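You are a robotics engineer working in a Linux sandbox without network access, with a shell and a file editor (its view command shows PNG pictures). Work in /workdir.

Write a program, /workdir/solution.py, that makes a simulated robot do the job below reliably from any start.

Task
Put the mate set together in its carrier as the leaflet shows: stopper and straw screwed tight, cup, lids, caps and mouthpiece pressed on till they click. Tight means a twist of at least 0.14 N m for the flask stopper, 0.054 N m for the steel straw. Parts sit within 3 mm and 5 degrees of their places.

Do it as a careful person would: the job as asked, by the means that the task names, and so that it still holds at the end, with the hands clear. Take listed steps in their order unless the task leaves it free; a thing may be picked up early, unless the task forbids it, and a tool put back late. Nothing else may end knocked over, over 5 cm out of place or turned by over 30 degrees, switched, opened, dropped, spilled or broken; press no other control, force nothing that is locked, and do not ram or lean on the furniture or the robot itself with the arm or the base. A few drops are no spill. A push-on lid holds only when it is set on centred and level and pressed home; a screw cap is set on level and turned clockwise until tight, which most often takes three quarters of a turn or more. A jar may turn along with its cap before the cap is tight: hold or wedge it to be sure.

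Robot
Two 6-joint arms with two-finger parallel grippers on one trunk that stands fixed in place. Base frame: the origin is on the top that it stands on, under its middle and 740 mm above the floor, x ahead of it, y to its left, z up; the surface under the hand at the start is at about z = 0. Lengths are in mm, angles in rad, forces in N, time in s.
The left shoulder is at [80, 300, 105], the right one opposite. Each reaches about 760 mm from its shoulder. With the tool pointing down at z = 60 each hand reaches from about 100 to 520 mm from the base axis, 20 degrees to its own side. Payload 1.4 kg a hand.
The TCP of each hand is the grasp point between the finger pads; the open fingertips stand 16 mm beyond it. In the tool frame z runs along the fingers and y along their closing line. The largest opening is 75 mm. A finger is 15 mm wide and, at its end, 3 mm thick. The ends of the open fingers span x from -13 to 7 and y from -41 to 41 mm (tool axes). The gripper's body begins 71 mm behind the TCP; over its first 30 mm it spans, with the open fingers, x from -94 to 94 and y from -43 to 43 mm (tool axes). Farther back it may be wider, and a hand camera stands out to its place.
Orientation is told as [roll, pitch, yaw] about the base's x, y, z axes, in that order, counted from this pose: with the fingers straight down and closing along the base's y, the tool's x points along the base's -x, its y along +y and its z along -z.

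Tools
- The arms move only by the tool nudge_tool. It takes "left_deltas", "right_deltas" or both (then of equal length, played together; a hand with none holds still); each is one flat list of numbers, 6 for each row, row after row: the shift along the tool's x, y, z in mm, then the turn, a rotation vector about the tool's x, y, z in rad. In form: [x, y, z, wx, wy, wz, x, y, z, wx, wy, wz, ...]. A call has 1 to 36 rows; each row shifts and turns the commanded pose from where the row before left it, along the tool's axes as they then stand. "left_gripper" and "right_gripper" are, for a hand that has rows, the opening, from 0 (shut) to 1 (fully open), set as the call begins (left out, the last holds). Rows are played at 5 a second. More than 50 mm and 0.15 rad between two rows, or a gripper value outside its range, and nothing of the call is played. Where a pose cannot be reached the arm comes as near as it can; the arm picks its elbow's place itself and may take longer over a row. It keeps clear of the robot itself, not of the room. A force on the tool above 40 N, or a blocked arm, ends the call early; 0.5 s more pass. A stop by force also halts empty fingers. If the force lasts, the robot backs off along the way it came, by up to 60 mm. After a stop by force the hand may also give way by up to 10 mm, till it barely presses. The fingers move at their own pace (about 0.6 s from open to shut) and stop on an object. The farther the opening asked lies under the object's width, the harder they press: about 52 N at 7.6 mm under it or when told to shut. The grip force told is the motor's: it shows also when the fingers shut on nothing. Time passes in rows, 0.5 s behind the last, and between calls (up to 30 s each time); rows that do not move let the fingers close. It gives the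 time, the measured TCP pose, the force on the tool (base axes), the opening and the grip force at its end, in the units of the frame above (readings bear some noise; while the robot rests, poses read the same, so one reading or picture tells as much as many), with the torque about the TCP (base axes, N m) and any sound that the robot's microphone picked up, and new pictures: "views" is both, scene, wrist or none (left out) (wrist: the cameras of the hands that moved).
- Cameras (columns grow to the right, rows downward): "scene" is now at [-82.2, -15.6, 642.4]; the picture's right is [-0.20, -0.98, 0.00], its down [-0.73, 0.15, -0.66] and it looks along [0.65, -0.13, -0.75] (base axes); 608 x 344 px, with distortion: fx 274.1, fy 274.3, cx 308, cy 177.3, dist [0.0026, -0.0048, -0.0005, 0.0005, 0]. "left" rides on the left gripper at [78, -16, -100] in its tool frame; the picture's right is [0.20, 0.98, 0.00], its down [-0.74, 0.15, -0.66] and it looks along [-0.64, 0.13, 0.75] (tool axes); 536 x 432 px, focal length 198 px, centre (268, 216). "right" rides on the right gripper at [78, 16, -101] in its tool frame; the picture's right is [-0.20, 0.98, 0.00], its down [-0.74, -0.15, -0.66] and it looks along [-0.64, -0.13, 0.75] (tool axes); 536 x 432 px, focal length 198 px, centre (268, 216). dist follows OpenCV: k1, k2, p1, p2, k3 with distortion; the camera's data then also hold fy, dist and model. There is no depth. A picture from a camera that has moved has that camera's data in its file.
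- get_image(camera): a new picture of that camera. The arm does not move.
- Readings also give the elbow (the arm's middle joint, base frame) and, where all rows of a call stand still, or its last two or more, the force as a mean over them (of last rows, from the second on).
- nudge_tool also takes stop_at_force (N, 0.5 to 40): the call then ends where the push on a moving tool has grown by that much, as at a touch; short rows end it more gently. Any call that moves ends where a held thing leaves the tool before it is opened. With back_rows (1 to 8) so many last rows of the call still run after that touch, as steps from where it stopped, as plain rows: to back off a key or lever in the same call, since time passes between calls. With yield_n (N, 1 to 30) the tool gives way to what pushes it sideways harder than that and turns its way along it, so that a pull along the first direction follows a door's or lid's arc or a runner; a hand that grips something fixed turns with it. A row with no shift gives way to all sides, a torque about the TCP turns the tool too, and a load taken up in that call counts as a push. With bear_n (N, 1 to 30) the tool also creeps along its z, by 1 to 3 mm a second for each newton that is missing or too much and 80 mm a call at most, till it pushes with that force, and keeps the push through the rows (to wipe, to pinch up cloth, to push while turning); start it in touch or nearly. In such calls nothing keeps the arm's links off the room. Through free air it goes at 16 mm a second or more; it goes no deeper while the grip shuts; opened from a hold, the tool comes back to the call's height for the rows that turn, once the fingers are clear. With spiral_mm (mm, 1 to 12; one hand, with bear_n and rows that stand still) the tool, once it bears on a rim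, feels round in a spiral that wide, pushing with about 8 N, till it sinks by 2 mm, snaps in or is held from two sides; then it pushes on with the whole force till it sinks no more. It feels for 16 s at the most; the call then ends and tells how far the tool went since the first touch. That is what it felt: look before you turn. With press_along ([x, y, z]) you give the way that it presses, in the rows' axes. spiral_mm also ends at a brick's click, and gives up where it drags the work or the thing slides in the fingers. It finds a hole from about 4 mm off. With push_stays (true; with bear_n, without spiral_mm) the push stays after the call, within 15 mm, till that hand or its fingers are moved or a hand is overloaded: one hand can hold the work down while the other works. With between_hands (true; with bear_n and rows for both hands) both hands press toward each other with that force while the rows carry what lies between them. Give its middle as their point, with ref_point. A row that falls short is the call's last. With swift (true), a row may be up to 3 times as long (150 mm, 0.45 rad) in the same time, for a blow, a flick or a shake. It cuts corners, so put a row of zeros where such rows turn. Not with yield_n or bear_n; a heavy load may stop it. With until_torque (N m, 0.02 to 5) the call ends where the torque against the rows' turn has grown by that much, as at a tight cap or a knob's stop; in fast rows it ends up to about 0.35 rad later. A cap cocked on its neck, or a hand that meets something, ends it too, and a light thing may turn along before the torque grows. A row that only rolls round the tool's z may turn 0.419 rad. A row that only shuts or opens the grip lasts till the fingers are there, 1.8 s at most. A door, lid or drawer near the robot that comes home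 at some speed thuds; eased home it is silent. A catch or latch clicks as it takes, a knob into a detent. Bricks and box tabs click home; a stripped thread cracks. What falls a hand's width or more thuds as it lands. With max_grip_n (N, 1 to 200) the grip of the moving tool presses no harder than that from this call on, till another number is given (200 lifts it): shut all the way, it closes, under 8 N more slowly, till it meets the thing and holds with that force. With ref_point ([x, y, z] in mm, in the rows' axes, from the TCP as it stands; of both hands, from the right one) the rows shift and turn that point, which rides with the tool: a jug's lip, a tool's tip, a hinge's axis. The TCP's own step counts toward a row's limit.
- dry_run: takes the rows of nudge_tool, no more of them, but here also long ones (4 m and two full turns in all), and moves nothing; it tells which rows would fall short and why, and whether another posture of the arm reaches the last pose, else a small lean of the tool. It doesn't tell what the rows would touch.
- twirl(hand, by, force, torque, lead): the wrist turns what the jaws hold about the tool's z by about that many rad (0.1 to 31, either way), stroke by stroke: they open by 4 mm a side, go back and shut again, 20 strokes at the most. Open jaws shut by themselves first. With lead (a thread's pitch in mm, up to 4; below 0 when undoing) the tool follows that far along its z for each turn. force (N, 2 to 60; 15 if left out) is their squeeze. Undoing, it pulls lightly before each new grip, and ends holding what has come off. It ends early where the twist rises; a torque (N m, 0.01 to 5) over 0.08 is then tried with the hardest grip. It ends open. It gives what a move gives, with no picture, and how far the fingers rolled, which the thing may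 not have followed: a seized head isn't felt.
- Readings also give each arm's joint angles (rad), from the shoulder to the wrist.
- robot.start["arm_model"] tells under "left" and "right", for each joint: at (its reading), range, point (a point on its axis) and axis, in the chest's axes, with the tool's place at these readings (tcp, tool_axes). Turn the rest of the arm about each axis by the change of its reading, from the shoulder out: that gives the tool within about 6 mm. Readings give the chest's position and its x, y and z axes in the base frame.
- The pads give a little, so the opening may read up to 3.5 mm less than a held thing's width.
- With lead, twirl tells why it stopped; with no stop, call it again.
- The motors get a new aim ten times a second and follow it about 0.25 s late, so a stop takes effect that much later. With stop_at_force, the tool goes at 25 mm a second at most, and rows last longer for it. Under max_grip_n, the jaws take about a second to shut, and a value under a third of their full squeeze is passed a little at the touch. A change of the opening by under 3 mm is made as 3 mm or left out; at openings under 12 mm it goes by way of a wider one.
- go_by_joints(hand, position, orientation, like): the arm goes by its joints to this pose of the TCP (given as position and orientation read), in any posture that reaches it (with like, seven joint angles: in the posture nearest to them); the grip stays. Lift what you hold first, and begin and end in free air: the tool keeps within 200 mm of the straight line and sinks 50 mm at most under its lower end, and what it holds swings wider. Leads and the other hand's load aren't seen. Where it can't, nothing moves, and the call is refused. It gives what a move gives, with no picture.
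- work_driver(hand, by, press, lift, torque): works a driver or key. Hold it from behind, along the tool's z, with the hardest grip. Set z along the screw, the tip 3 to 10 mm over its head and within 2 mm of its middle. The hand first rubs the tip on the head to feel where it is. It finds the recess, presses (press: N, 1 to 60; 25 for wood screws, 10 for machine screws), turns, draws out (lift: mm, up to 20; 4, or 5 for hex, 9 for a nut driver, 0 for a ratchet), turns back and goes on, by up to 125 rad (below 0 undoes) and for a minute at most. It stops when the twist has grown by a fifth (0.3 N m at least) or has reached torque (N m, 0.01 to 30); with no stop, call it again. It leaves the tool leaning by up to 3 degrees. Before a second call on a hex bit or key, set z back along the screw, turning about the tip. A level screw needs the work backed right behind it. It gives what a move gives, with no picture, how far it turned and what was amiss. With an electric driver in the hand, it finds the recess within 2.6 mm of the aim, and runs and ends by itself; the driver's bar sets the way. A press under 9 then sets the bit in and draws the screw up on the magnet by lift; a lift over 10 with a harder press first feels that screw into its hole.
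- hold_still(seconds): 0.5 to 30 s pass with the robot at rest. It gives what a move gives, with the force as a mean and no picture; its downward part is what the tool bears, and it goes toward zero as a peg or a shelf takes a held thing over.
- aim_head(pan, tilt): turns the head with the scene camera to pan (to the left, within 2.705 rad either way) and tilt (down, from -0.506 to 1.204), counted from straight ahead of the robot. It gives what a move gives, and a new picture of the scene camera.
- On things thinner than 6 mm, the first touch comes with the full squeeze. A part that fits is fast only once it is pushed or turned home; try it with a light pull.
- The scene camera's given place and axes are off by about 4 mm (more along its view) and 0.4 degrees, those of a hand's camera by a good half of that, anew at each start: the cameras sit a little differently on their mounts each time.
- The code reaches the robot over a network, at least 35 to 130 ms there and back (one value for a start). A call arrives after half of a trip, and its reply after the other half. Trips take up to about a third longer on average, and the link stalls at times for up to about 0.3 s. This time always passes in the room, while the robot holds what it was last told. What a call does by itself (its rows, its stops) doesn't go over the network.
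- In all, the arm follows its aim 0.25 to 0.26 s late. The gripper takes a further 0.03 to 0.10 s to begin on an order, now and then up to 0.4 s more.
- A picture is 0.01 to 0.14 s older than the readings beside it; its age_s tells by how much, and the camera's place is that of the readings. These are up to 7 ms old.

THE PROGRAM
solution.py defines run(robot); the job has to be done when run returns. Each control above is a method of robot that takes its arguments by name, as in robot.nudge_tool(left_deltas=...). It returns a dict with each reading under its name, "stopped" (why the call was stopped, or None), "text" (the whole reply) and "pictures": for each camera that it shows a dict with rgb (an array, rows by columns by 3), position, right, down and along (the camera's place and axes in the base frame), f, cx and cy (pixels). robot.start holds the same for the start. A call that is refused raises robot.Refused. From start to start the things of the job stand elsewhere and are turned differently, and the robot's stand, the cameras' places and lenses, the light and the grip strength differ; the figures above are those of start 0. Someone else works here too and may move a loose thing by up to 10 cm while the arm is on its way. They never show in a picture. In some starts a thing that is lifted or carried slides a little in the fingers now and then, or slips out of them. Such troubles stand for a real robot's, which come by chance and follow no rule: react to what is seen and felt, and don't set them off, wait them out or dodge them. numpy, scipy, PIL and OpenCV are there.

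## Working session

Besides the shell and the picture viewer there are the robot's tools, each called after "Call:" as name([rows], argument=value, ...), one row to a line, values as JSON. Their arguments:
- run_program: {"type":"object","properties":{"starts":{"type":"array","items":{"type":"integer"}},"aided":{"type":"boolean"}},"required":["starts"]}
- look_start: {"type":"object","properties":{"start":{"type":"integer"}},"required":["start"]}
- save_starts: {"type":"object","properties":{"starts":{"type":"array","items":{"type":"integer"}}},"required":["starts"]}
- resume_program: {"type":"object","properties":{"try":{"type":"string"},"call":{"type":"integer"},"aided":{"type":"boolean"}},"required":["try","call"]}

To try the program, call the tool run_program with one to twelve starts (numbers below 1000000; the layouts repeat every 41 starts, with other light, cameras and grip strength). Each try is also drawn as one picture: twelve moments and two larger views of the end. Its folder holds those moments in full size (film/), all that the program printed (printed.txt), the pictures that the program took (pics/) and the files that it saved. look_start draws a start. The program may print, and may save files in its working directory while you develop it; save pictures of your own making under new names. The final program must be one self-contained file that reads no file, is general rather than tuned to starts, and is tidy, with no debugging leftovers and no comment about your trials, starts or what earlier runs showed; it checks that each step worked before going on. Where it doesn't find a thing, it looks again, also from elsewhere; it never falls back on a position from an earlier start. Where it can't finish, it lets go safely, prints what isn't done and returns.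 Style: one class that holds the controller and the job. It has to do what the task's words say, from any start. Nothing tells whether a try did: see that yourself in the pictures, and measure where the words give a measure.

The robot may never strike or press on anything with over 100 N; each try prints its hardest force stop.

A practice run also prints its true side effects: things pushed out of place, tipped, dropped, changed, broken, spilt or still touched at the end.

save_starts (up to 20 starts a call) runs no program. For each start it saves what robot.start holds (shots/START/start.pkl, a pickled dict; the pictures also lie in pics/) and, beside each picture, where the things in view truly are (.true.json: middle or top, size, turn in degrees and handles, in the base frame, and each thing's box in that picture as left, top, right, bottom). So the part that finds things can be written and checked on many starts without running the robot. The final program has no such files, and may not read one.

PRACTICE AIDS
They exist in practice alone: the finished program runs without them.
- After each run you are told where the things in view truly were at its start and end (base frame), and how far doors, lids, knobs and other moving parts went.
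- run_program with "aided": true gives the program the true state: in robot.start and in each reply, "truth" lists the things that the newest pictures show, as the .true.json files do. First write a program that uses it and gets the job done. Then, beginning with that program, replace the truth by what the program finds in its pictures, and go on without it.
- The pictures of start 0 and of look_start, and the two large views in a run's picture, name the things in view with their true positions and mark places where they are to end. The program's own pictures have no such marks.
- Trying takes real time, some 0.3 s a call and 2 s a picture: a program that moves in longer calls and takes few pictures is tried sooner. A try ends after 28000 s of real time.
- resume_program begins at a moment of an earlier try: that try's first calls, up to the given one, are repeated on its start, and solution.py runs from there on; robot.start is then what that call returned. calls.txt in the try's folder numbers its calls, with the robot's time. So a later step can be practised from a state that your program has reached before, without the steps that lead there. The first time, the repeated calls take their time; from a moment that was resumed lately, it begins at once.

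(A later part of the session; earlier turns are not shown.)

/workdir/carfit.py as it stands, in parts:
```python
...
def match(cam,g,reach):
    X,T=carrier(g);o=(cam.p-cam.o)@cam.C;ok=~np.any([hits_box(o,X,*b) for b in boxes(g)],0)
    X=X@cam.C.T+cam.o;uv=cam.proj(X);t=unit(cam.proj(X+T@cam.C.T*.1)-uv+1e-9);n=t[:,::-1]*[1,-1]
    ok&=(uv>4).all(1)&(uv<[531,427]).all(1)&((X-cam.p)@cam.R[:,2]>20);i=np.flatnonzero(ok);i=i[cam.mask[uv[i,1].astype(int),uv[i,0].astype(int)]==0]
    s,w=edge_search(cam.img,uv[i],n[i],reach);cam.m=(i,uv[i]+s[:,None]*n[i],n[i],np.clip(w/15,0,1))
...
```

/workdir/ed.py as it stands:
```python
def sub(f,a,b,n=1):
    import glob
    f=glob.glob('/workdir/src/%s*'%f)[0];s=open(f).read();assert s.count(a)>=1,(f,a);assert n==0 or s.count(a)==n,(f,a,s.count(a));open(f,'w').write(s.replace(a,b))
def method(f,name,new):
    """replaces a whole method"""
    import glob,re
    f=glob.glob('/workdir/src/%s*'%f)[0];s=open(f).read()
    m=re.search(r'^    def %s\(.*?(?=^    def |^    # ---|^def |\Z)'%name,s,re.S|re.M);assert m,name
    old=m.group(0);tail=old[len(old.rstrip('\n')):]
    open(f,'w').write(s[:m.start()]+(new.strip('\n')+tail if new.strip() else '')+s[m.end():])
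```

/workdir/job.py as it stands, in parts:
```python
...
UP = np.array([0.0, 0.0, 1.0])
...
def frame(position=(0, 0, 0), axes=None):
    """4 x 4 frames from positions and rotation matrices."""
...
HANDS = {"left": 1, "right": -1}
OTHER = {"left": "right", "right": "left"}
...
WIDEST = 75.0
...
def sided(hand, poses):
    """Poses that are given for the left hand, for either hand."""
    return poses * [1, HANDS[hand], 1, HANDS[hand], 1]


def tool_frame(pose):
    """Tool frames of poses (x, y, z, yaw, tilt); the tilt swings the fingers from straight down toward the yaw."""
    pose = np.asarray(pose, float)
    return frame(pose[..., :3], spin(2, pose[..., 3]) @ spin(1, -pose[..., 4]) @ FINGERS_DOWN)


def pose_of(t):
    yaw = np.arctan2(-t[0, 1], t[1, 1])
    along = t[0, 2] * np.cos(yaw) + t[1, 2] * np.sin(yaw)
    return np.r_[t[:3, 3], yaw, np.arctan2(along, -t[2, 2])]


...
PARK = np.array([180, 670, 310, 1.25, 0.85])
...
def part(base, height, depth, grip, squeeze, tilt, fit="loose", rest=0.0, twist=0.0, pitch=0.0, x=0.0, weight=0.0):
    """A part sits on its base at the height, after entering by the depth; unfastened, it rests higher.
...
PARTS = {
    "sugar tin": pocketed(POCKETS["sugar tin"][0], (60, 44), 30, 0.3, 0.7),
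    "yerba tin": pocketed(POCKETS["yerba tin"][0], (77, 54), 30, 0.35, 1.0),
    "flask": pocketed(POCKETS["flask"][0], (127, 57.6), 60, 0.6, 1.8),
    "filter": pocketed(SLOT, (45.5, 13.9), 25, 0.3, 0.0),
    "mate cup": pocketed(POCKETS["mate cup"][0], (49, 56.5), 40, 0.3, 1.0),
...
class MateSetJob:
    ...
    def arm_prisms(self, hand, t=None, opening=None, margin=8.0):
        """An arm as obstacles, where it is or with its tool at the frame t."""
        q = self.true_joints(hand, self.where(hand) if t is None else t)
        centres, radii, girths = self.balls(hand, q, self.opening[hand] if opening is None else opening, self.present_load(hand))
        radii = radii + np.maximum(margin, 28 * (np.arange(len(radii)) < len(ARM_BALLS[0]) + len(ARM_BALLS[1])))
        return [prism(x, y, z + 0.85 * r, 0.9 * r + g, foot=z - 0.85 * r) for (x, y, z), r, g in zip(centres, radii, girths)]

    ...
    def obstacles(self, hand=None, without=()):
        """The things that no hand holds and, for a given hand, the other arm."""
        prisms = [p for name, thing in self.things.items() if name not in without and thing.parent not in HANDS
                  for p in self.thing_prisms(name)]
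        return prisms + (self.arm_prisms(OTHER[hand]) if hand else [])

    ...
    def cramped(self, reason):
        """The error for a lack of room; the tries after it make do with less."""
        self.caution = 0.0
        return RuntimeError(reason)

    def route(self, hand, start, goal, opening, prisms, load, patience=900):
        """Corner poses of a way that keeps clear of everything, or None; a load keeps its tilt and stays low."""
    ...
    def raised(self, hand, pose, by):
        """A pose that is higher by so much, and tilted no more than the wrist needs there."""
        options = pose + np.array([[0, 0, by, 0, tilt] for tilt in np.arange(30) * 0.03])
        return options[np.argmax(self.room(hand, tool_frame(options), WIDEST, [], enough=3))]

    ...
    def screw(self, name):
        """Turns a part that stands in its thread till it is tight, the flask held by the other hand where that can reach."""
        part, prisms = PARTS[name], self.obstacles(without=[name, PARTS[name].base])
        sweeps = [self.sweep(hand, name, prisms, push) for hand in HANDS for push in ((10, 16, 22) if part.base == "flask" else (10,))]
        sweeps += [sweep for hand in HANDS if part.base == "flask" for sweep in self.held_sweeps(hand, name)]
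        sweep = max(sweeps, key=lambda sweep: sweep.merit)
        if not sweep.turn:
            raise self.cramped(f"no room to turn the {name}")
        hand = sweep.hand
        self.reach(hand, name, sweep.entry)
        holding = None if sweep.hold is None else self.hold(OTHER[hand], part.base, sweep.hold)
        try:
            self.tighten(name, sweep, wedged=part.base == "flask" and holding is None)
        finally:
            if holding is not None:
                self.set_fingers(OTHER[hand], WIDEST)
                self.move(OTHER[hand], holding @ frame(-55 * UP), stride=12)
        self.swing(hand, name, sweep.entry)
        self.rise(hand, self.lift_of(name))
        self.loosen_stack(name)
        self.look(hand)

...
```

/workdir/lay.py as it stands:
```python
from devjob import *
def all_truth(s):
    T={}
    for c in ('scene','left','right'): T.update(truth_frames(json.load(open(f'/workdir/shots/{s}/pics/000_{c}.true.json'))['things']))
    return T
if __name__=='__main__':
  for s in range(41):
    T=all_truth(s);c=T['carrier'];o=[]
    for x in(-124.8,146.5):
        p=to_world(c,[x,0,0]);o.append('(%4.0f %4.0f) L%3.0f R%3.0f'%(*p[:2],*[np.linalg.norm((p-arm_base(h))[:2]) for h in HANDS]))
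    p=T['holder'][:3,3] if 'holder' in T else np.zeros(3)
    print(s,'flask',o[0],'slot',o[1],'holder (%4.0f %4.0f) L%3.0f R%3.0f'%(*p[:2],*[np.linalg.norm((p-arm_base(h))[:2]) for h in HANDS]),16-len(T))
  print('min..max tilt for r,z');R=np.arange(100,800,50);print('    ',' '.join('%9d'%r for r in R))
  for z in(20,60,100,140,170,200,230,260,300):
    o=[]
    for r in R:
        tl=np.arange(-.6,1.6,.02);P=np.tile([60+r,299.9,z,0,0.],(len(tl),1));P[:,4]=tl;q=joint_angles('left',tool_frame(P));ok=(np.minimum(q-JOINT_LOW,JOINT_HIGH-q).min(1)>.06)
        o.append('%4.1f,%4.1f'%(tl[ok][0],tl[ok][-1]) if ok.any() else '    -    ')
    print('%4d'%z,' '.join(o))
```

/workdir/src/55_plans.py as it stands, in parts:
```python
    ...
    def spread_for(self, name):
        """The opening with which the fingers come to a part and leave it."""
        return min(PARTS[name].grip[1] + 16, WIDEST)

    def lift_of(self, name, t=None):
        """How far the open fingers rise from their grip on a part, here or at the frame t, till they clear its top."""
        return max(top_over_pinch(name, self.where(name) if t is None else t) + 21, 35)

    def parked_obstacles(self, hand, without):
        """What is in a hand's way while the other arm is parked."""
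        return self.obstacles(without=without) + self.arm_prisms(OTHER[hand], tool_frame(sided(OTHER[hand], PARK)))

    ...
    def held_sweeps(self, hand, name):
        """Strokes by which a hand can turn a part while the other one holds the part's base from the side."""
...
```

```bash
cd /workdir && cat src/50_seeing.py
```

```text
    # -------------------------------------------------------------------------------------------------------- seeing

    def view_from(self, camera, picture):
        """A view, with the robot's parts as they stand in its way."""
        view = new_view(camera, picture)
        if camera in HANDS:
            view.mount = self.mounts.setdefault(camera, np.linalg.inv(self.read_frame(camera)) @ view.mount)
        self.pin(view)
        return view

    def pin(self, view):
        """Notes in a view where its camera and the robot's parts are now thought to be."""
        view.lens = self.lens(view)
        view.robot = self.robot_solids(view.camera)

    def lens(self, view, state=None):
        """The true frame of the camera that took a view."""
        carrier = self.where(view.camera if view.camera in HANDS else None, state)
        return carrier @ view.mount @ displaced(self.unknowns((view.camera, "camera"), state))

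    def robot_solids(self, camera):
        """The grippers' blocks and the balls of the robot's other parts that may hide things from a camera."""
        blocks, balls = [], [BODY_BALLS]
        for hand in HANDS:
            t = self.where(hand)
            blocks += [to_world(t, block) for block in hand_blocks(hand, self.opening[hand])]
            centres, radii, _ = self.balls(hand, self.true_joints(hand, t), self.opening[hand])
            count = len(hand_balls(hand, 0)) + sum(map(len, ARM_BALLS))
            balls.append(np.c_[centres, radii][np.r_[:sum(map(len, ARM_BALLS)), count - (hand != camera):count]])
        return SimpleNamespace(blocks=blocks, planes=[planes_of(block) - [0, 0, 0, 1.2] for block in blocks], balls=np.concatenate(balls))

    def hidden(self, solids, eye, points, without=()):
        """Whether the robot's solids or the things hide these points from the place eye."""
        hidden = np.zeros(len(points), bool)
        if solids:
            hidden = behind_balls(solids.balls[:, :3], solids.balls[:, 3], eye, points)
            for planes in solids.planes:
                hidden |= behind_planes(planes, eye, points)
        for name in self.things:
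            form, t = SHAPES[name], self.where(name)
            bound = to_world(t, [[0, 0, form.height / 2]]), np.hypot(form.radius, form.height / 2)
            near = np.flatnonzero(behind_balls(*bound, eye, points) & ~hidden)
            if name not in without and len(near):
                hidden[near] = behind_shape(form, to_local(t, eye), to_local(t, points[near]))
        return hidden

    def visible_samples(self, view, name, seen_at, t, without=None):
        """The edge samples that show of a thing at the frame t, which is seen_at in the camera's frame."""
        form, eye = SHAPES[name], np.linalg.inv(seen_at)[:3, 3]
        samples = contours(form, eye)
        points = samples[:, :3] + 0.3 * unit(samples[:, 6:9] + samples[:, 12:15])
        shown = in_picture(view, to_world(seen_at, points)) & ~behind_shape(form, eye, points)
        if name not in HANDS:
            shown[shown] = ~self.hidden(view.robot, to_world(t, eye), to_world(t, points[shown]), without or [name])
        return samples[shown]

    def visible_trace(self, view, name, seen_at):
        samples = self.visible_samples(view, name, seen_at, self.where(name))
        return traced(view, samples, seen_at, 0.6) if len(samples) >= 8 else None

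    def misfit(self, view, name, seen_at, state):
        """The shift and turn from seen_at to where the state puts a thing in the camera's frame, and its derivative."""
        states = state + np.r_[np.zeros((1, len(state))), 1e-5 * np.eye(len(state))]
        t = np.linalg.inv(self.lens(view, states) @ seen_at) @ self.where(name, states)
        steps = np.c_[t[:, :3, 3], rotation_vector(t[:, :3, :3])]
        return steps[0], (steps[1:] - steps[0]).T / 1e-5

    def fit(self, view, name):
        """Fits a thing's edges in a view."""
        seen_at = np.linalg.inv(self.lens(view)) @ self.where(name)
        trace = self.visible_trace(view, name, seen_at)
        if trace is None:
            return None
        _, rates = self.misfit(view, name, seen_at, self.mean)
        spread = rates @ self.cov @ rates.T + np.diag(np.square([0.3] * 3 + [0.002] * 3))
        start, step = seen_at, rough_step(view, trace, spread, self.rng)
        for reach in (3, 2, 2):
            seen_at = start @ displaced(step)
            trace = self.visible_trace(view, name, seen_at)
            if trace is None:
                return None
            offsets, trust = nearest_edges(view, trace, reach)
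            outward = (trace.stuffs[:, 0] == 0) * 1.0 - (trace.stuffs[:, 1] == 0)
            rates = np.c_[np.einsum("ni,nij->nj", trace.normal, trace.rates), outward]
            change, prior = np.zeros(7), np.pad(np.linalg.inv(spread), (0, 1)) + np.diag([0] * 6 + [1 / 0.25 ** 2])
            for width in (1.5, 1.0, 0.7, 0.6):
                weights = trust / (1 + ((offsets - rates @ change) / width) ** 2) ** 2 / 0.4 ** 2 / np.sqrt(1 + len(trust) / 15)
                information, pull = rates.T * weights @ rates, rates.T * weights @ offsets
                change = np.linalg.solve(information + prior, pull - prior @ np.r_[step, 0])
            step = step + change[:6]
        shared = information[:6, 6] / (information[6, 6] + prior[6, 6])
        agreeing = np.minimum(trust * 2, 1) * ramp(np.abs(offsets - rates @ change), 1.2, 0.6)
        surprise = np.sqrt(step @ prior[:6, :6] @ step)
        return SimpleNamespace(seen_at=seen_at, information=information[:6, :6] - np.outer(shared, information[6, :6]),
                               pull=pull[:6] - shared * pull[6], support=agreeing.mean(), count=len(trust),
                               good=agreeing.mean() > 0.5 + 2 / len(trust) and surprise < 5,
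                               surprise=surprise, trace=trace, agreeing=agreeing)

    def absorb(self, view, name, fit):
        """Updates the filter with a fit."""
        floor = np.diag(np.square([0.08 + 0.0006 * np.linalg.norm(fit.seen_at[:3, 3])] * 3 + [0.1 * DEG] * 3))
        soften = np.linalg.inv(np.eye(6) + fit.information @ floor)
        information, pull, state = soften @ fit.information, soften @ fit.pull, self.mean
        for _ in range(2):
            step, rates = self.misfit(view, name, fit.seen_at, state)
            gain = self.cov @ rates.T @ np.linalg.inv(np.eye(6) + information @ rates @ self.cov @ rates.T)
            state = self.mean + gain @ (pull - information @ (step + rates @ (self.mean - state)))
        cov = self.cov - gain @ information @ rates @ self.cov
        self.mean, self.cov = state, (cov + cov.T) / 2

    def observe(self, view, names=None, without=None):
        """Fits the things in a view, the plainest first, and takes in the fits that are borne out."""
        def plainness(name):
            return SHAPES[name].radius * SHAPES[name].height / np.sum((self.where(name) - view.lens)[:3, 3] ** 2)

        fits = {}
        for name in names or sorted(set(self.things) - {without}, key=plainness, reverse=True):
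            fit = fits[name] = self.fit(view, name)
            if fit and fit.good:
                self.absorb(view, name, fit)
                self.pin(view)
                self.missed.discard(name)
                if name in self.fallen and self.things[name].parent:
                    self.fallen.discard(name)
            elif fit and fit.count >= 25 and fit.support < GONE and (view.camera in HANDS or name in LANDMARKS):
                self.missed.add(name)
        return {name: fit for name, fit in fits.items() if fit}

    def likely_places(self, name, probe, views, around, count):
        """Scores and frames of places where the views show a thing's probe: a patch of a stuff at some height."""
        form, pitch = SHAPES[name], 4.0
        stuff, (x, y, height), sides, out = probe
        length, width = max(sides), min(sides)
        low, high = np.array([[0, -880], [780, 880]])
        if around is not None:
            low, high = np.clip(around[:2] + np.array([[-1], [1]]) * (around[2] + 1.5 * form.radius + 20), low, high)
        grid = np.stack(np.meshgrid(*(np.arange(a, b + 1, pitch) for a, b in zip(low, high))), -1)
        votes, voters = np.zeros((2,) + grid.shape[:2], np.float32)
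        for view in views:
            eye = view.lens[:3, 3]
            points = np.dstack([grid + out * unit(eye[:2] - grid), np.full(votes.shape, height)])
            ahead = to_local(view.lens, points)
            at = pixels(view, ahead)
            shown = view.weight * in_picture(view, ahead) * sampled(view.free, at)
            votes += shown * sampled(view.odds[STUFFS.index(stuff)], at)
            voters += shown
        votes /= voters + 0.3
        gaps = prism_gaps(np.dstack([grid, np.full(votes.shape, 5)]), 0, 0, self.obstacles(without=self.family(name)) + FIXTURES, 50)
        allowed = (gaps > 0.8 * min(form.radius, 25)) & (grid[..., 0] > 65) & (np.hypot(grid[..., 0] - 60, np.abs(grid[..., 1]) - 300) < 730)
        if around is not None:
            allowed &= np.linalg.norm(grid - around[:2], axis=-1) < around[2] + np.hypot(x, y)
        rim, yaws = min(width, 25) + 6, np.arange(*YAWS.get(name, (0, np.pi)), 12 / length) if length > width else np.zeros(1)
        reach = int((length + rim) / pitch) + 2
        cells, scores = np.mgrid[-reach:reach + 1, -reach:reach + 1].T * pitch, []
        for yaw in yaws:
            outside = np.linalg.norm(np.maximum(np.abs(cells @ spin(2, yaw)[:2, :2]) - sides + width, 0), axis=-1) - width
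            inner, outer = ramp(outside, 2, -2), ramp(outside, 0, 4) * ramp(outside, rim + 4, rim)
            if stuff == "edge":
                inner, outer = ramp(np.abs(outside), 5, 1), ramp(outside, -5, -9) * 1.0
            scores.append(cv2.filter2D(votes, -1, inner / inner.sum() - (0.7 if stuff != "edge" else 1.2) * outer / outer.sum()) * allowed)
        score, yaws = np.max(scores, 0), yaws[np.argmax(scores, 0)]
        peaks = np.argwhere((score >= cv2.dilate(score, np.ones((2 * int(width / pitch) + 3,) * 2))) & (score > 0.02))
        return [(score[row, column], standing(*grid[row, column], yaws[row, column]) @ frame([-x, -y, 0]))
                for row, column in peaks[np.argsort(-score[tuple(peaks.T)])[:count]]]

    def unexplained(self, view, name):
        """A mask of a view that is dim where the robot or a known thing outside the named one's family shows."""
        mask = np.ones(view.light.shape[:2], np.float32)
        hulls = [(outline_of(other, self.where(other)), 0.05) for other in set(self.things) - set(self.family(name))]
        balls = view.robot.balls[:, None]
        hulls += [(points, 0.0) for points in view.robot.blocks + list(balls[..., :3] + balls[..., 3:] * CIRCLE @ view.lens[:3, :3].T)]
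        for points, value in hulls:
            ahead = to_local(view.lens, points)
            ahead = ahead[ahead[:, 2] > 10]
            if len(ahead) > 2:
                cv2.fillConvexPoly(mask, cv2.convexHull(pixels(view, ahead).clip(-9999, 9999).round().astype(np.int32)), value)
        return cv2.erode(mask, np.ones((3, 3)))

    def best_shift(self, name, views, t, pitch, blur):
        """The score and the frame of the best level shift of a thing from the frame t, judged in all views."""
        shifts = np.c_[np.mgrid[-4:5, -4:5].reshape(2, -1).T * pitch, np.zeros(81)]
        total, weight = np.zeros(81), 0.5
        for view in views:
            seen_at = np.linalg.inv(view.lens) @ t
            samples = self.visible_samples(view, name, seen_at, t, self.family(name))
            if len(samples) >= 8:
                share = view.weight * min(len(samples) / (0.4 * len(SHAPES[name].edges)), 1)
                samples = samples[::len(samples) // 70 + 1]
                trace = traced(view, samples, seen_at)
                places = pixels(view, to_local(view.lens, to_world(t, samples[:, :3]) + shifts[:, None]))
                free = 0.2 + 0.8 * sampled(view.free, places)
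                total += share * (free * edge_scores(*blurred(view, trace, blur), trace, places, 0.5 + blur)).mean(1)
                weight += share * free.mean()
        return total.max() / weight, frame(shifts[np.argmax(total)]) @ t

    def candidates(self, name, views, around=None, count=3):
        """Scores and frames of the places where the views may show a thing standing on the table, the best first."""
        form, found = SHAPES[name], []
        pitch, turn = np.clip(form.radius / 6, 2.0, 7), min(10 / form.radius, 0.4)
        for view in views:
            view.free = self.unexplained(view, name)
        yaws = {"carrier": (0, np.pi), "filter": (0, 1.05, 2.1)}.get(name, [0])
        rough = [(vote, *self.best_shift(name, views, t @ standing(0, 0, yaw), pitch, 1.5))
                 for vote, t in self.likely_places(name, form.probe, views, around, 3 if name == "carrier" else 7) for yaw in yaws]
        for vote, _, t in sorted(rough, key=lambda row: -row[0] - row[1])[:count]:
            score, t = max((self.best_shift(name, views, t @ standing(0, 0, turn * part), pitch / 3, 0.9)
                            for part in ((-1, -0.5, 0, 0.5, 1) if form.radius > 50 else (0,))), key=lambda pair: pair[0])
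            found.append((score + vote, t))
        return sorted(found, key=lambda pair: -pair[0])

    def fallen_candidates(self, name, views, around=None, count=3):
        """Scores and frames of the best postures of a fallen part at the places where the views may show it."""
        def best_turned(place, yaws, pitch, blur):
            score, t = max((self.best_shift(name, views, place @ standing(0, 0, yaw) @ rest, pitch, blur) for yaw in yaws),
                           key=lambda pair: pair[0])
            return score, t @ np.linalg.inv(rest)

        form, look, found = SHAPES[name], FALLEN[name], []
        pitch, turn = max(form.radius / 6, 3.0), min(12 / form.height, 0.4)
        for view in views:
            view.free = self.unexplained(view, name)
        probe = look.stuff, (0, 0, form.radius), (form.radius, form.radius), 0
        for vote, spot in self.likely_places(name, probe, views, around, count):
            for lean in look.leans:
                rest = leaning(name, lean)
                for yaws in np.array_split(np.arange(0, 2 * np.pi, turn), 4) if lean < 3 else [[0]]:
                    score, place = best_turned(spot, yaws, pitch, 2.5)
                    for fine in (0.6, 0.3, 0.15):
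                        score, place = best_turned(place, np.arange(-1, 2) * fine * turn, fine * pitch / 2, 0.7 + 1.5 * fine)
                    found.append((score + vote, place @ rest))
        return sorted(found, key=lambda pair: -pair[0])

    def evidence(self, name, views, t):
        """By how many edge samples close views speak more for than against a part being at about the frame t."""
        def net_support(seen_at):
            offsets, trust = nearest_edges(view, traced(view, samples, seen_at, 0.6), 2)
            return np.sum(np.minimum(2 * trust, 1) * ramp(np.abs(offsets), 1.8, 0.7) - 0.5)

        total = 0
        for view in views:
            best = np.linalg.inv(view.lens) @ t
            samples = self.visible_samples(view, name, best, t, [name])
            samples = samples[samples[:, 18] != samples[:, 19]]
            if len(samples) >= 8:
                for count, pitch in ((2, 1.8), (1, 0.7)):
                    best = max(frame(pitch * np.mgrid[-count:count + 1, -count:count + 1, :1].reshape(3, -1).T) @ best, key=net_support)
                total += net_support(best)
        return total

    # ------------------------------------------------------------------------------------------------------- finding

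    def stand(self, name, t):
        """Records that a thing rests on the table at about the frame t."""
        form, axes = SHAPES[name], block_diag(t[:3, :3], t[:3, :3])
        spread = [8, 8, 0.05, 0, 0, 6 / form.radius * bool(form.blocks)] if not lying(t) else [5, 5, 0.4, 0.015, 0.015, 6 / form.height]
        self.put(name, t, axes.T * np.square(spread) @ axes)
        for part, place in STORED.items():
            if name == "holder" and part not in self.things:
                self.put(part, t @ place, [0.5, 0.5, 0.5, 0.04, 0.04, 0], name)

    def identify(self, name, views, around):
        """Places a part in the posture that close views bear out best, if they bear out any."""
        frames = [t for _, t in self.candidates(name, views, around) + self.fallen_candidates(name, views, around, 3)[:9]]
        evidence = [self.evidence(name, views, t) for t in frames]
        if max(evidence, default=0) > 12:
            self.stand(name, frames[np.argmax(evidence)])

    def locate(self, names, views, around=None):
        """Searches the views for things, of those that are alike the plainest first; gives those that it newly placed."""
        placed = []
        for group in ALIKE:
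            group = [name for name in group if name in names]
            while group:
                offers = [(score, name, t) for name in group for score, t in self.candidates(name, views, around)[:1]]
                score, name, t = max(offers, key=lambda offer: offer[0], default=(0, None, None))
                if score < FOUND:
                    break
                group.remove(name)
                if name == "holder":
                    t = max((t, t @ standing(0, 0, np.pi)),
                            key=lambda t: self.best_shift("mouthpiece", views, t @ STORED["mouthpiece"], 2, 1.5)[0])
                marks = np.c_[[0, 60 * (SHAPES[name].radius > 50)], np.zeros((2, 2))]
                if name not in self.things or np.abs(to_world(t, marks) - to_world(self.where(name), marks)).max() > 10:
                    self.stand(name, t)
                    placed.append(name)
                (self.missed.discard if score > SURE else self.missed.add)(name)
        return placed

    def recheck(self, views):
        """Searches for the loose things that were missed, near where they stood; tells whether one was moved."""
        moved = []
        for name in sorted(name for name in self.missed - self.fallen if self.things[name].parent is None and upright(self.where(name))):
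            spot = self.where(name)[:2, 3]
            found = self.locate([name], views + [self.overview(bearing_of(spot))], np.r_[spot, 130])
            for view in views * len(found):
                self.observe(view, found)
            moved += found
        return bool(moved)

    def find(self, name):
        """Checks from the head that things stand as they did; a part that does not is looked for till it is found."""
        loose = "holder" if name in STORED and (name not in self.things or self.things[name].parent == "holder") else name
        if loose in self.things:
            self.observe(self.overview(0.6 * bearing_of(self.where(loose)[:2, 3])))
            if name in self.missed:
                self.missed.add(loose)
            self.recheck([])
        for thing in ("carrier", loose, name):
            if self.lost(thing):
                for hand in HANDS:
                    self.park(hand)
                self.search(thing, [self.overview(pan) for pan in (0.45, -0.45)])

    def search(self, name, views):
        """Looks closely at the places where a thing may be, and then at those that were least seen, till it is found."""
        middle = min(SHAPES[name].height / 2, 40) * UP
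        last = [to_world(self.where(name), middle)] if name in self.things else []
        leads, checked = [(SURE, spot) for spot in last], []
        seen = 9.0 * (prism_gaps(TABLE, 0, 0, self.obstacles(without=[name]) + FIXTURES, 20) < 10)
        nearness = np.exp(-(np.linalg.norm(TABLE[:, None] - TABLE, axis=-1) / 110) ** 2)
        for turn in range(24):
            for view in views:
                ahead = to_local(view.lens, TABLE)
                shown = in_picture(view, ahead) & ~self.hidden(view.robot, view.lens[:3, 3], TABLE, [name])
                seen += shown * view.focal[0] ** 2 / np.sum(ahead ** 2, 1)
            found = self.candidates(name, views, count=9)
            if name in self.fallen or (name in PARTS and turn > 3):
                found += self.fallen_candidates(name, views, count=4)
            leads += [(score - sum(np.linalg.norm(t[:3, 3] - spot) for spot in last) / 1500, to_world(t, middle))
                      for score, t in found if score > (FOUND if turn else 0.45)]
            leads = [lead for lead in leads if all(np.linalg.norm((lead[1] - spot)[:2]) > 30 for spot in checked)]
            if leads and turn % 4 < 3:
                checked.append(max(leads, key=lambda lead: lead[0])[1])
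                views, around = self.look_around(name, checked[-1], 3), np.r_[checked[-1][:2], 60]
                if self.lost(name) and name not in self.fallen:
                    self.locate([name], views, around)
                if self.lost(name) and name in PARTS:
                    self.identify(name, views, around)
                if not self.lost(name):
                    return
            else:
                least = np.argmax(nearness @ (np.exp(-seen / 0.4) / (1 + sum(np.sum((TABLE - spot) ** 2, 1) for spot in last) / 250 ** 2)))
                seen += 0.5 * nearness[least]
                views = self.look_around(name, TABLE[least], 1)
        raise RuntimeError(f"the {name} is not to be found")

    def look_around(self, name, target, count):
        """Views of a target from up to so many sides, taken by hands that stay higher than the named thing."""
        views, sides, height = [], [], SHAPES[name].height
        for hand in sorted(HANDS, key=lambda hand: -HANDS[hand] * target[1]):
            most = min(len(views) + 3, count)
            if len(views) < most:
                self.park(OTHER[hand])
                for pose, lens in zip(*self.viewpoints(hand, target, self.obstacles(hand), 120, 180 + 1.5 * height, 0.4, 1.1)):
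                    side = bearing_of(lens - target)
                    if (len(views) < most and min(pose[2], lens[2] - 25) > height + 18
                            and all(abs(wrapped(side - other)) > 0.5 for other in sides)
                            and not self.hidden(None, lens, target[None], self.missed | self.fallen | {name})[0] and self.passes(hand, pose)):
                        self.travel(hand, pose, WIDEST)
                        views += self.snap(hand)
                        self.observe(views[-1])
                        sides.append(side)
        return views

    def orient(self, name, views):
        """Turns the estimate of a flat thing, which looks alike from many sides, to the yaw that suits the views best."""
        t, parent = self.where(name), self.things[name].parent
        for view in views:
            view.free = np.ones(view.light.shape[:2], np.float32)
        yaws = wrapped(np.arange(20) * np.pi / 20, np.pi)
        scores = [sum(self.best_shift(name, [view], t @ standing(0, 0, yaw), 0.4, 0.8)[0] for view in views) for yaw in yaws]
        if abs(yaws[np.argmax(scores)]) > 0.2:
            self.put(name, t @ standing(0, 0, yaws[np.argmax(scores)]), [1, 1, 0.5, 0.01, 0.01, 0.1], parent)

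    def snap(self, *hands):
        """Views from the cameras of these hands."""
        reply = self.take_reading(self.robot.nudge_tool(views="wrist", **{hand + "_deltas": [0.0] * 6 for hand in hands}))
        return [self.view_from(hand, reply["pictures"][hand]) for hand in hands]

    def overview(self, pan, tilt=0.9):
        return self.view_from("scene", self.take_reading(self.robot.aim_head(pan=pan, tilt=tilt))["pictures"]["scene"])

    def survey(self):
        """Finds all things and, with them as landmarks, the errors of the arms."""
        pictures = self.robot.start["pictures"]
        for hand in HANDS:
            self.observe(self.view_from(hand, pictures[hand]), [hand])
        views = [self.view_from("scene", pictures["scene"])]
        for hand in HANDS:
            self.rise(hand, max(240 - self.where(hand)[2, 3], 10))
        for hand in HANDS:
            self.park(hand)
        views += [self.overview(pan) for pan in (0.45, -0.45, 0.0)]
        self.locate(LANDMARKS, views)
        for view in views[1:]:
            self.observe(view)
        for view in views:
            view.lens = self.lens(view)
        for hand in HANDS:
            views += self.tour(hand)
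        self.locate(LANDMARKS + ["steel cup"], views)
        for name in sorted(LANDMARKS + ["steel cup", "filter"], key=lambda name: -SHAPES[name].height):
            if self.lost(name):
                self.attempt(self.search, name, views)

    def tour(self, hand):
        """Views of the table from a hand, and one from the head of what the parked arm hides."""
        views = []
        for pose in sided(hand, TOUR):
            if self.room(hand, tool_frame([pose]), WIDEST, self.obstacles(hand))[0] > 15 and self.passes(hand, pose):
                self.travel(hand, pose, WIDEST)
                views += self.snap(hand)
                self.observe(views[-1])
                if len(views) == 2:
                    views.append(self.overview(0.9 * HANDS[hand], 1.0))
        self.park(hand)
        return views
```

```bash
cd /workdir && cat > /tmp/t.py <<'E'
import sys;sys.path.insert(0,'/workdir')
from ed import *
sub('60','''        part, prisms = PARTS[name], self.obstacles(without=[name, PARTS[name].base])
        sweeps = [self.sweep(hand, name, prisms, push) for hand in HANDS for push in ((10, 16, 22) if part.base == "flask" else (10,))]
        sweeps += [sweep for hand in HANDS if part.base == "flask" for sweep in self.held_sweeps(hand, name)]
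        sweep = max(sweeps, key=lambda sweep: sweep.merit)
        if not sweep.turn:
            raise self.cramped(f"no room to turn the {name}")
        hand = sweep.hand
''','''        part, sweep = PARTS[name], self.best_sweep(name)
        hand = sweep.hand
''')
s=open('src/55_plans.py').read().rstrip('\n')+'''

    def best_sweep(self, name):
        """The best stroke for turning a part of those to which the hands find a way."""
        base = PARTS[name].base
        prisms = self.obstacles(without=[name, base])
        sweeps = [self.sweep(hand, name, prisms, push) for hand in HANDS for push in ((10, 16, 22) if base == "flask" else (10,))]
        sweeps += [sweep for hand in HANDS if base == "flask" for sweep in self.held_sweeps(hand, name)]
        for sweep in sorted((sweep for sweep in sweeps if sweep.turn), key=lambda sweep: -sweep.merit):
            hand, holder = sweep.hand, OTHER[sweep.hand]
            ways = [(hand, self.raised(hand, sweep.entry, self.lift_of(name) + 3), self.spread_for(name), self.parked_obstacles(hand, []))]
            if sweep.hold is not None:
                ways.append((holder, pose_of(tool_frame(sweep.hold) @ frame(-55 * UP)), WIDEST,
                             self.obstacles() + self.arm_prisms(hand, tool_frame(sweep.entry), self.spread_for(name))))
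            if all(self.route(mover, sided(mover, PARK), *way, None, 200) is not None for mover, *way in ways):
                return sweep
        raise self.cramped(f"no room to turn the {name}")
'''
open('src/55_plans.py','w').write(s)
E
python /tmp/t.py && python build.py && time python mock.py 12 2>&1 | cut -c1-1200
```

```text
12 The mate set is put together.
    yca:R2/14> sti:R3/14 yti:R3/13 ffl:R5/10 ffi:R3/13 mcu:R3/14 sst:R5/12 (r2.0) sst:L5/14> sst:R7/13 (r0.4W10) yli:L8/9 gli:L8/9 scu:R9/6 mmo:R6/11 yca:R2/14 gca:R7/7 272 calls 15s
real	0m15.634s
user	0m15.162s
sys	0m0.535s
```

```bash
cd /workdir && export OMP_NUM_THREADS=1 && (python mock.py $(seq 0 20) > o1.txt 2>&1 &  python mock.py $(seq 21 40) > o2.txt 2>&1; wait); cat o1.txt o2.txt | sed 's/The mate set is put together./OK/' | paste - - | python -c "
import sys,re
for l in sys.stdin:
    w=l.split()
    keep=[x for x in w[2:] if x.startswith('(') or x.endswith('>') or (re.match(r'\w+:[LR]-?\d+/(-?\d+)',x) and int(re.match(r'\w+:[LR]-?\d+/(-?\d+)',x).group(1))<6)]
    print(w[0],w[1],' '.join(keep),re.findall(r'\[.*?\]',l)[:3] or '', w[-1])
"
```

```text
0 OK (r2.0) (r1.6h) gli:L2/14>  15s
1 OK ffi:R5/12> (r2.0) (r1.6h)  28s
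2 OK (l2.0) (r1.2h)  16s
3 OK (r2.0) (l1.6h)  10s
4 OK (l2.0) (l1.6h)  9s
5 OK yca:R4/13> (r2.0) (r0.8h)  13s
6 Not ('sugar <genexpr>  <genexpr>
direct =   ~~~~~~~~~^^^^^^^^^^^^^^^^^^^^^^^^^^^^^^
File "/workdir/job.py",   spot
~~~~~~~~~~^^^^^^^^^^^ File   where
thing =  ['[name]'] ~~~~~~~~~~~^^^^^^
KeyError: 'sugar <genexpr>  <genexpr>
direct =   ~~~~~~~~~^^^^^^^^^^^^^^^^^^^^^^^^^^^^^^
File "/workdir/job.py",   spot
~~~~~~~~~~^^^^^^^^^^^ File   7s
7 OK (r2.0) (l1.2h)  8s
8 OK (l2.0) (l1.6h)  11s
9 Not ('sugar <genexpr>  <genexpr>
direct =   ~~~~~~~~~^^^^^^^^^^^^^^^^^^^^^^^^^^^^^^
File "/workdir/job.py",   spot
~~~~~~~~~~^^^^^^^^^^^ File   where
thing =  ['[name]'] ~~~~~~~~~~~^^^^^^
KeyError: 'sugar <genexpr>  <genexpr>
direct =   ~~~~~~~~~^^^^^^^^^^^^^^^^^^^^^^^^^^^^^^
File "/workdir/job.py",   spot
~~~~~~~~~~^^^^^^^^^^^ File   7s
10 Not ('filter'). <genexpr>  <genexpr>
direct =   ~~~~~~~~~^^^^^^^^^^^^^^^^^^^^^^^^^^^^^^
File "/workdir/job.py",   spot
~~~~~~~~~~^^^^^^^^^^^ File   where
thing =  ['[name]'] ~~~~~~~~~~~^^^^^^
KeyError: 'filter' <genexpr>  <genexpr>
direct =   ~~~~~~~~~^^^^^^^^^^^^^^^^^^^^^^^^^^^^^^
File "/workdir/job.py",   spot
~~~~~~~~~~^^^^^^^^^^^ File   7s
11 Not ('yellow <genexpr>  <genexpr>
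direct =   ~~~~~~~~~^^^^^^^^^^^^^^^^^^^^^^^^^^^^^^
File "/workdir/job.py",   spot
~~~~~~~~~~^^^^^^^^^^^ File   where
thing =  ['[name]'] ~~~~~~~~~~~^^^^^^
KeyError: 'yellow <genexpr>  <genexpr>
direct =   ~~~~~~~~~^^^^^^^^^^^^^^^^^^^^^^^^^^^^^^
File "/workdir/job.py",   spot
~~~~~~~~~~^^^^^^^^^^^ File   10s
12 OK yca:R2/14> (r2.0) sst:L5/14> (r0.4W10)  15s
13 OK (l2.0) sst:L5/14> (r1.2h)  13s
14 Not ('sugar <genexpr>  <genexpr>
direct =   ~~~~~~~~~^^^^^^^^^^^^^^^^^^^^^^^^^^^^^^
File "/workdir/job.py",   spot
~~~~~~~~~~^^^^^^^^^^^ File   where
thing =  ['[name]'] ~~~~~~~~~~~^^^^^^
KeyError: 'sugar <genexpr>  <genexpr>
direct =   ~~~~~~~~~^^^^^^^^^^^^^^^^^^^^^^^^^^^^^^
File "/workdir/job.py",   spot
~~~~~~~~~~^^^^^^^^^^^ File   8s
15 OK (r2.0) (l1.6h)  11s
16 OK (r2.0) (l1.2h)  8s
17 OK mcu:R0/12> (l2.0) (r1.2h)  12s
18 OK (l2.0)  4s
19 OK (l2.0) sst:L5/13> (r0.8h)  13s
20 OK (l2.0) (r1.2h)  9s
21 OK (r2.0) (l1.6h)  9s
22 OK (r2.0) (l1.6h)  14s
23 OK yli:R8/8> (r2.0) (r1.2h) gli:L4/13>  14s
24 OK (l2.0) (r1.6h)  10s
25 OK (l2.0) (r1.6h)  14s
26 OK (r2.0) (l1.6h)  10s
27 OK (l2.0) (r1.6h)  9s
28 OK (l2.0) (r1.2h)  9s
29 OK (r2.0) (r1.6h)  16s
30 OK (r2.0) (l0.8h)  9s
31 OK (l1.8) (l1.6h)  10s
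32 OK (r2.0) (r1.0h)  11s
33 OK (l2.0) (l1.6h)  12s
34 OK yca:R8/3> (r2.0) (r1.0h)  15s
35 Not ('filter'). <genexpr>  <genexpr>
direct =   ~~~~~~~~~^^^^^^^^^^^^^^^^^^^^^^^^^^^^^^
File "/workdir/job.py",   spot
~~~~~~~~~~^^^^^^^^^^^ File   where
thing =  ['[name]'] ~~~~~~~~~~~^^^^^^
KeyError: 'filter' <genexpr>  <genexpr>
direct =   ~~~~~~~~~^^^^^^^^^^^^^^^^^^^^^^^^^^^^^^
File "/workdir/job.py",   spot
~~~~~~~~~~^^^^^^^^^^^ File   2s
36 OK (l2.0) (r1.6h) ['[no way to bring the yerba tin to its place]', '[no way to bring the yerba tin to its place]', '[no way to bring the yerba tin to its place]'] 13s
37 OK (r2.0) (l0.6h) gca:L6/12>  13s
38 Not ('filter'). <genexpr>  <genexpr>
direct =   ~~~~~~~~~^^^^^^^^^^^^^^^^^^^^^^^^^^^^^^
File "/workdir/job.py",   spot
~~~~~~~~~~^^^^^^^^^^^ File   where
thing =  ['[name]'] ~~~~~~~~~~~^^^^^^
KeyError: 'filter' <genexpr>  <genexpr>
direct =   ~~~~~~~~~^^^^^^^^^^^^^^^^^^^^^^^^^^^^^^
File "/workdir/job.py",   spot
~~~~~~~~~~^^^^^^^^^^^ File   8s
39 OK (l2.0) (r1.6h)  13s
40 OK (r2.0) (r1.6h) gli:L2/14> gca:L2/14>  16s
```

Call:
run_program(starts=[0,1,2,3,4,6], aided=true)

```text
start 0: the program ran to its end; ended at 1967 s after 680 calls; force stops 0; side effects: none; picture: runs/033_start0/film.png
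truly, at the start (base frame, mm): mate carrier middle [239.0, -145.0, 37.0], turned -82.0 degrees; red flask middle [608.0, 150.0, 93.0], turned -174.0 degrees; yerba tin middle [319.0, 141.0, 50.0], turned -108.0 degrees; sugar tin middle [524.0, -549.0, 39.0], turned 8.0 degrees; wooden mate cup middle [383.0, -258.0, 44.0], turned -99.0 degrees; straw filter middle [364.0, -11.0, 26.0], turned 33.0 degrees; flask stopper middle [505.0, 247.0, 16.0], turned -27.0 degrees; steel flask cup middle [377.0, 55.0, 27.0], turned 104.0 degrees; green pouring lid middle [543.0, 339.0, 21.0], turned -67.0 degrees; green spout cap middle [451.0, 42.0, 9.0], turned -159.0 degrees; yellow pouring lid middle [421.0, -75.0, 21.0], turned 120.0 degrees; yellow spout cap middle [463.0, -324.0, 9.0], turned -69.0 degrees; steel straw middle [353.0, -457.0, 72.0], turned -112.0 degrees; blue mouthpiece middle [334.0, -503.0, 42.0], turned -112.0 degrees; straw holder middle [353.0, -457.0, 20.0], turned -22.0 degrees; leaflet middle [652.0, -155.0, 133.0], turned -92.0 degrees
truly, at the end (base frame, mm): mate carrier middle [239.0, -145.0, 37.0], turned -82.0 degrees; red flask middle [608.0, 150.0, 93.0], turned -174.0 degrees; yerba tin middle [302.0, 132.0, 50.0], turned -120.0 degrees; sugar tin middle [198.0, 146.0, 39.0], turned -113.0 degrees; wooden mate cup middle [383.0, -258.0, 44.0], turned -99.0 degrees; straw filter middle [364.0, -11.0, 26.0], turned 33.0 degrees; flask stopper middle [239.0, 343.0, 19.0], turned 43.0 degrees; steel flask cup middle [377.0, 55.0, 27.0], turned 104.0 degrees; green pouring lid middle [484.0, 206.0, 21.0], turned -87.0 degrees; green spout cap middle [451.0, 42.0, 9.0], turned -159.0 degrees; yellow pouring lid middle [421.0, -75.0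, 21.0], turned 120.0 degrees; yellow spout cap middle [280.0, 95.0, 11.0], turned 14.0 degrees; steel straw middle [352.0, -457.0, 72.0], turned -112.0 degrees; blue mouthpiece middle [261.0, 237.0, 12.0], turned -178.0 degrees; straw holder middle [352.0, -457.0, 20.0], turned -22.0 degrees

start 1: the program ran to its end; ended at 1039 s after 415 calls; force stops 0; side effects: none; picture: runs/033_start1/film.png
truly, at the start (base frame, mm): mate carrier middle [290.0, -52.0, 37.0], turned 178.0 degrees; red flask middle [443.0, 326.0, 93.0], turned -100.0 degrees; yerba tin middle [436.0, 413.0, 50.0], turned -22.0 degrees; sugar tin middle [413.0, -471.0, 39.0], turned 109.0 degrees; wooden mate cup middle [583.0, -323.0, 44.0], turned 77.0 degrees; straw filter middle [515.0, -51.0, 26.0], turned 78.0 degrees; flask stopper middle [363.0, 211.0, 16.0], turned 170.0 degrees; steel flask cup middle [531.0, 311.0, 27.0], turned 159.0 degrees; green pouring lid middle [232.0, 263.0, 21.0], turned -69.0 degrees; yellow pouring lid middle [278.0, -162.0, 21.0], turned -72.0 degrees; yellow spout cap middle [523.0, -211.0, 9.0], turned 69.0 degrees; steel straw middle [455.0, -323.0, 72.0], turned -88.0 degrees; blue mouthpiece middle [456.0, -373.0, 42.0], turned -88.0 degrees; straw holder middle [455.0, -323.0, 20.0], turned 2.0 degrees; leaflet middle [667.0, -40.0, 133.0], turned -89.0 degrees
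truly, at the end (base frame, mm): mate carrier middle [290.0, -52.0, 37.0], turned 178.0 degrees; red flask middle [277.0, 122.0, 93.0], turned 84.0 degrees; yerba tin middle [436.0, 413.0, 50.0], turned -22.0 degrees; sugar tin middle [413.0, -471.0, 39.0], turned 109.0 degrees; wooden mate cup middle [583.0, -323.0, 44.0], turned 77.0 degrees; straw filter middle [144.0, -47.0, 40.0], turned 176.0 degrees; flask stopper middle [363.0, 211.0, 16.0], turned 170.0 degrees; steel flask cup middle [531.0, 71.0, 27.0], turned 125.0 degrees; green pouring lid middle [232.0, 263.0, 21.0], turned -69.0 degrees; green spout cap middle [509.0, -22.0, 13.0], turned -44.0 degrees; yellow pouring lid middle [278.0, -162.0, 21.0], turned -72.0 degrees; yellow spout cap middle [523.0, -211.0, 9.0], turned 69.0 degrees; steel straw middle [144.0, -47.0, 125.0], turned 5.0 degrees; blue mouthpiece middle [456.0, -373.0, 42.0], turned -88.0 degrees

start 2: the program ran to its end; ended at 1209 s after 466 calls; force stops 0; side effects: none; picture: runs/033_start2/film.png
truly, at the start (base frame, mm): mate carrier middle [359.0, 87.0, 37.0], turned 101.0 degrees; red flask middle [374.0, 616.0, 93.0], turned -114.0 degrees; yerba tin middle [186.0, 478.0, 50.0], turned 75.0 degrees; sugar tin middle [386.0, -353.0, 39.0], turned 52.0 degrees; wooden mate cup middle [554.0, -199.0, 44.0], turned -176.0 degrees; straw filter middle [523.0, 55.0, 26.0], turned -117.0 degrees; flask stopper middle [216.0, 382.0, 16.0], turned -63.0 degrees; steel flask cup middle [519.0, 513.0, 27.0], turned 150.0 degrees; green pouring lid middle [374.0, 417.0, 21.0], turned 155.0 degrees; green spout cap middle [509.0, 163.0, 9.0], turned 48.0 degrees; yellow pouring lid middle [290.0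, -212.0, 21.0], turned 120.0 degrees; yellow spout cap middle [604.0, -263.0, 9.0], turned 150.0 degrees; steel straw middle [403.0, -193.0, 72.0], turned -83.0 degrees; blue mouthpiece middle [409.0, -243.0, 42.0], turned -83.0 degrees; straw holder middle [403.0, -193.0, 20.0], turned 7.0 degrees; leaflet middle [670.0, 147.0, 133.0], turned -91.0 degrees
truly, at the end (base frame, mm): mate carrier middle [359.0, 87.0, 37.0], turned 101.0 degrees; red flask middle [374.0, 616.0, 93.0], turned -114.0 degrees; yerba tin middle [200.0, 29.0, 50.0], turned 39.0 degrees; sugar tin middle [348.0, -360.0, 39.0], turned -41.0 degrees; wooden mate cup middle [258.0, -267.0, 44.0], turned 79.0 degrees; straw filter middle [523.0, 55.0, 26.0], turned -117.0 degrees; flask stopper middle [216.0, 382.0, 16.0], turned -63.0 degrees; steel flask cup middle [519.0, 513.0, 27.0], turned 150.0 degrees; green pouring lid middle [374.0, 417.0, 21.0], turned 155.0 degrees; green spout cap middle [509.0, 163.0, 9.0], turned 48.0 degrees; yellow pouring lid middle [198.0, -103.0, 21.0], turned 132.0 degrees; yellow spout cap middle [604.0, -263.0, 9.0], turned 150.0 degrees; steel straw middle [403.0, -194.0, 72.0], turned -83.0 degrees; blue mouthpiece middle [52.0, 33.0, 7.0], turned -52.0 degrees

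start 3: the program ran to its end; ended at 890 s after 359 calls; force stops 0; side effects: none; picture: runs/033_start3/film.png
truly, at the start (base frame, mm): mate carrier middle [198.0, 5.0, 37.0], turned -101.0 degrees; red flask middle [377.0, 179.0, 93.0], turned -144.0 degrees; yerba tin middle [476.0, 186.0, 50.0], turned 151.0 degrees; sugar tin middle [607.0, -330.0, 39.0], turned -83.0 degrees; wooden mate cup middle [354.0, -86.0, 44.0], turned -97.0 degrees; straw filter middle [461.0, -186.0, 26.0], turned -174.0 degrees; flask stopper middle [469.0, -135.0, 16.0], turned -109.0 degrees; steel flask cup middle [373.0, 413.0, 27.0], turned 161.0 degrees; green pouring lid middle [547.0, 366.0, 21.0], turned 98.0 degrees; green spout cap middle [371.0, 97.0, 9.0], turned 152.0 degrees; yellow pouring lid middle [551.0, -508.0, 21.0], turned -58.0 degrees; yellow spout cap middle [421.0, -437.0, 9.0], turned 142.0 degrees; steel straw middle [361.0, -218.0, 72.0], turned -67.0 degrees; blue mouthpiece middle [380.0, -264.0, 42.0], turned -67.0 degrees; straw holder middle [361.0, -218.0, 20.0], turned 23.0 degrees; leaflet middle [663.0, 26.0, 133.0], turned -85.0 degrees
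truly, at the end (base frame, mm): mate carrier middle [198.0, 5.0, 37.0], turned -101.0 degrees; red flask middle [377.0, 179.0, 93.0], turned -144.0 degrees; yerba tin middle [476.0, 187.0, 50.0], turned 151.0 degrees; sugar tin middle [607.0, -330.0, 39.0], turned -83.0 degrees; wooden mate cup middle [354.0, -86.0, 44.0], turned -97.0 degrees; straw filter middle [170.0, -138.0, 40.0], turned 79.0 degrees; flask stopper middle [506.0, 147.0, 16.0], turned 162.0 degrees; steel flask cup middle [373.0, 413.0, 27.0], turned 161.0 degrees; green pouring lid middle [527.0, -45.0, 21.0], turned 54.0 degrees; green spout cap middle [371.0, 97.0, 9.0], turned 152.0 degrees; yellow pouring lid middle [551.0, -508.0, 21.0], turned -58.0 degrees; yellow spout cap middle [510.0, -435.0, 9.0], turned 135.0 degrees; steel straw middle [170.0, -138.0, 125.0], turned -136.0 degrees; blue mouthpiece middle [380.0, -264.0, 42.0], turned -67.0 degrees

start 4: the program ran to its end; ended at 1061 s after 442 calls; force stops 0; side effects: none; picture: runs/033_start4/film.png
truly, at the start (base frame, mm): mate carrier middle [261.0, 22.0, 37.0], turned 174.0 degrees; red flask middle [372.0, 352.0, 93.0], turned 157.0 degrees; yerba tin middle [201.0, 195.0, 50.0], turned -146.0 degrees; sugar tin middle [80.0, -147.0, 39.0], turned -176.0 degrees; wooden mate cup middle [508.0, -373.0, 44.0], turned -57.0 degrees; straw filter middle [192.0, -76.0, 26.0], turned -49.0 degrees; flask stopper middle [320.0, 202.0, 16.0], turned -5.0 degrees; steel flask cup middle [546.0, 302.0, 27.0], turned 19.0 degrees; green pouring lid middle [414.0, 223.0, 21.0], turned 26.0 degrees; green spout cap middle [300.0, 292.0, 9.0], turned -84.0 degrees; yellow pouring lid middle [419.0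, -91.0, 21.0], turned 108.0 degrees; yellow spout cap middle [344.0, -106.0, 9.0], turned 168.0 degrees; steel straw middle [229.0, -367.0, 72.0], turned -126.0 degrees; straw holder middle [229.0, -367.0, 20.0], turned -36.0 degrees; leaflet middle [607.0, -23.0, 133.0], turned -92.0 degrees
truly, at the end (base frame, mm): mate carrier middle [261.0, 22.0, 37.0], turned 174.0 degrees; red flask middle [251.0, -194.0, 93.0], turned 21.0 degrees; yerba tin middle [201.0, 195.0, 50.0], turned -146.0 degrees; sugar tin middle [80.0, -147.0, 39.0], turned -176.0 degrees; wooden mate cup middle [409.0, -183.0, 44.0], turned 94.0 degrees; straw filter middle [192.0, -76.0, 26.0], turned -49.0 degrees; flask stopper middle [327.0, 185.0, 16.0], turned -53.0 degrees; steel flask cup middle [377.0, -361.0, 27.0], turned -13.0 degrees; green pouring lid middle [414.0, 223.0, 21.0], turned 26.0 degrees; green spout cap middle [439.0, -272.0, 9.0], turned 155.0 degrees; yellow pouring lid middle [493.0, 324.0, 21.0], turned 179.0 degrees; yellow spout cap middle [344.0, -106.0, 9.0], turned 168.0 degrees; steel straw middle [229.0, -367.0, 72.0], turned -126.0 degrees; blue mouthpiece middle [200.0, -408.0, 42.0], turned -126.0 degrees; straw holder middle [229.0, -367.0, 20.0], turned -36.0 degrees

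start 6: the program ran to its end; ended at 1130 s after 455 calls; force stops 0; side effects: none; picture: runs/033_start6/film.png
truly, at the start (base frame, mm): mate carrier middle [249.0, -21.0, 37.0], turned 1.0 degrees; red flask middle [574.0, 253.0, 93.0], turned -29.0 degrees; yerba tin middle [466.0, 183.0, 50.0], turned -151.0 degrees; wooden mate cup middle [510.0, -98.0, 44.0], turned 90.0 degrees; straw filter middle [274.0, -235.0, 26.0], turned -99.0 degrees; flask stopper middle [447.0, 371.0, 16.0], turned -42.0 degrees; steel flask cup middle [363.0, 405.0, 27.0], turned 157.0 degrees; green pouring lid middle [197.0, 217.0, 21.0], turned -122.0 degrees; green spout cap middle [291.0, 161.0, 9.0], turned -15.0 degrees; yellow pouring lid middle [391.0, -145.0, 21.0], turned -130.0 degrees; yellow spout cap middle [305.0, -187.0, 9.0], turned 37.0 degrees; steel straw middle [470.0, -366.0, 72.0], turned -76.0 degrees; straw holder middle [470.0, -366.0, 20.0], turned 14.0 degrees; leaflet middle [668.0, -121.0, 133.0], turned -87.0 degrees
truly, at the end (base frame, mm): mate carrier middle [249.0, -19.0, 37.0], turned 1.0 degrees; red flask middle [292.0, -297.0, 93.0], turned 62.0 degrees; yerba tin middle [466.0, 183.0, 50.0], turned -151.0 degrees; sugar tin middle [192.0, -389.0, 39.0], turned 174.0 degrees; wooden mate cup middle [510.0, -98.0, 44.0], turned 90.0 degrees; straw filter middle [395.0, -17.0, 40.0], turned 180.0 degrees; flask stopper middle [447.0, 371.0, 16.0], turned -42.0 degrees; steel flask cup middle [363.0, 405.0, 27.0], turned 157.0 degrees; green pouring lid middle [321.0, 287.0, 21.0], turned -111.0 degrees; green spout cap middle [168.0, 122.0, 9.0], turned 124.0 degrees; yellow pouring lid middle [391.0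, -145.0, 21.0], turned -130.0 degrees; yellow spout cap middle [305.0, -187.0, 9.0], turned 37.0 degrees; steel straw middle [395.0, -17.0, 125.0], turned -1.0 degrees; blue mouthpiece middle [482.0, -415.0, 42.0], turned -76.0 degrees
```

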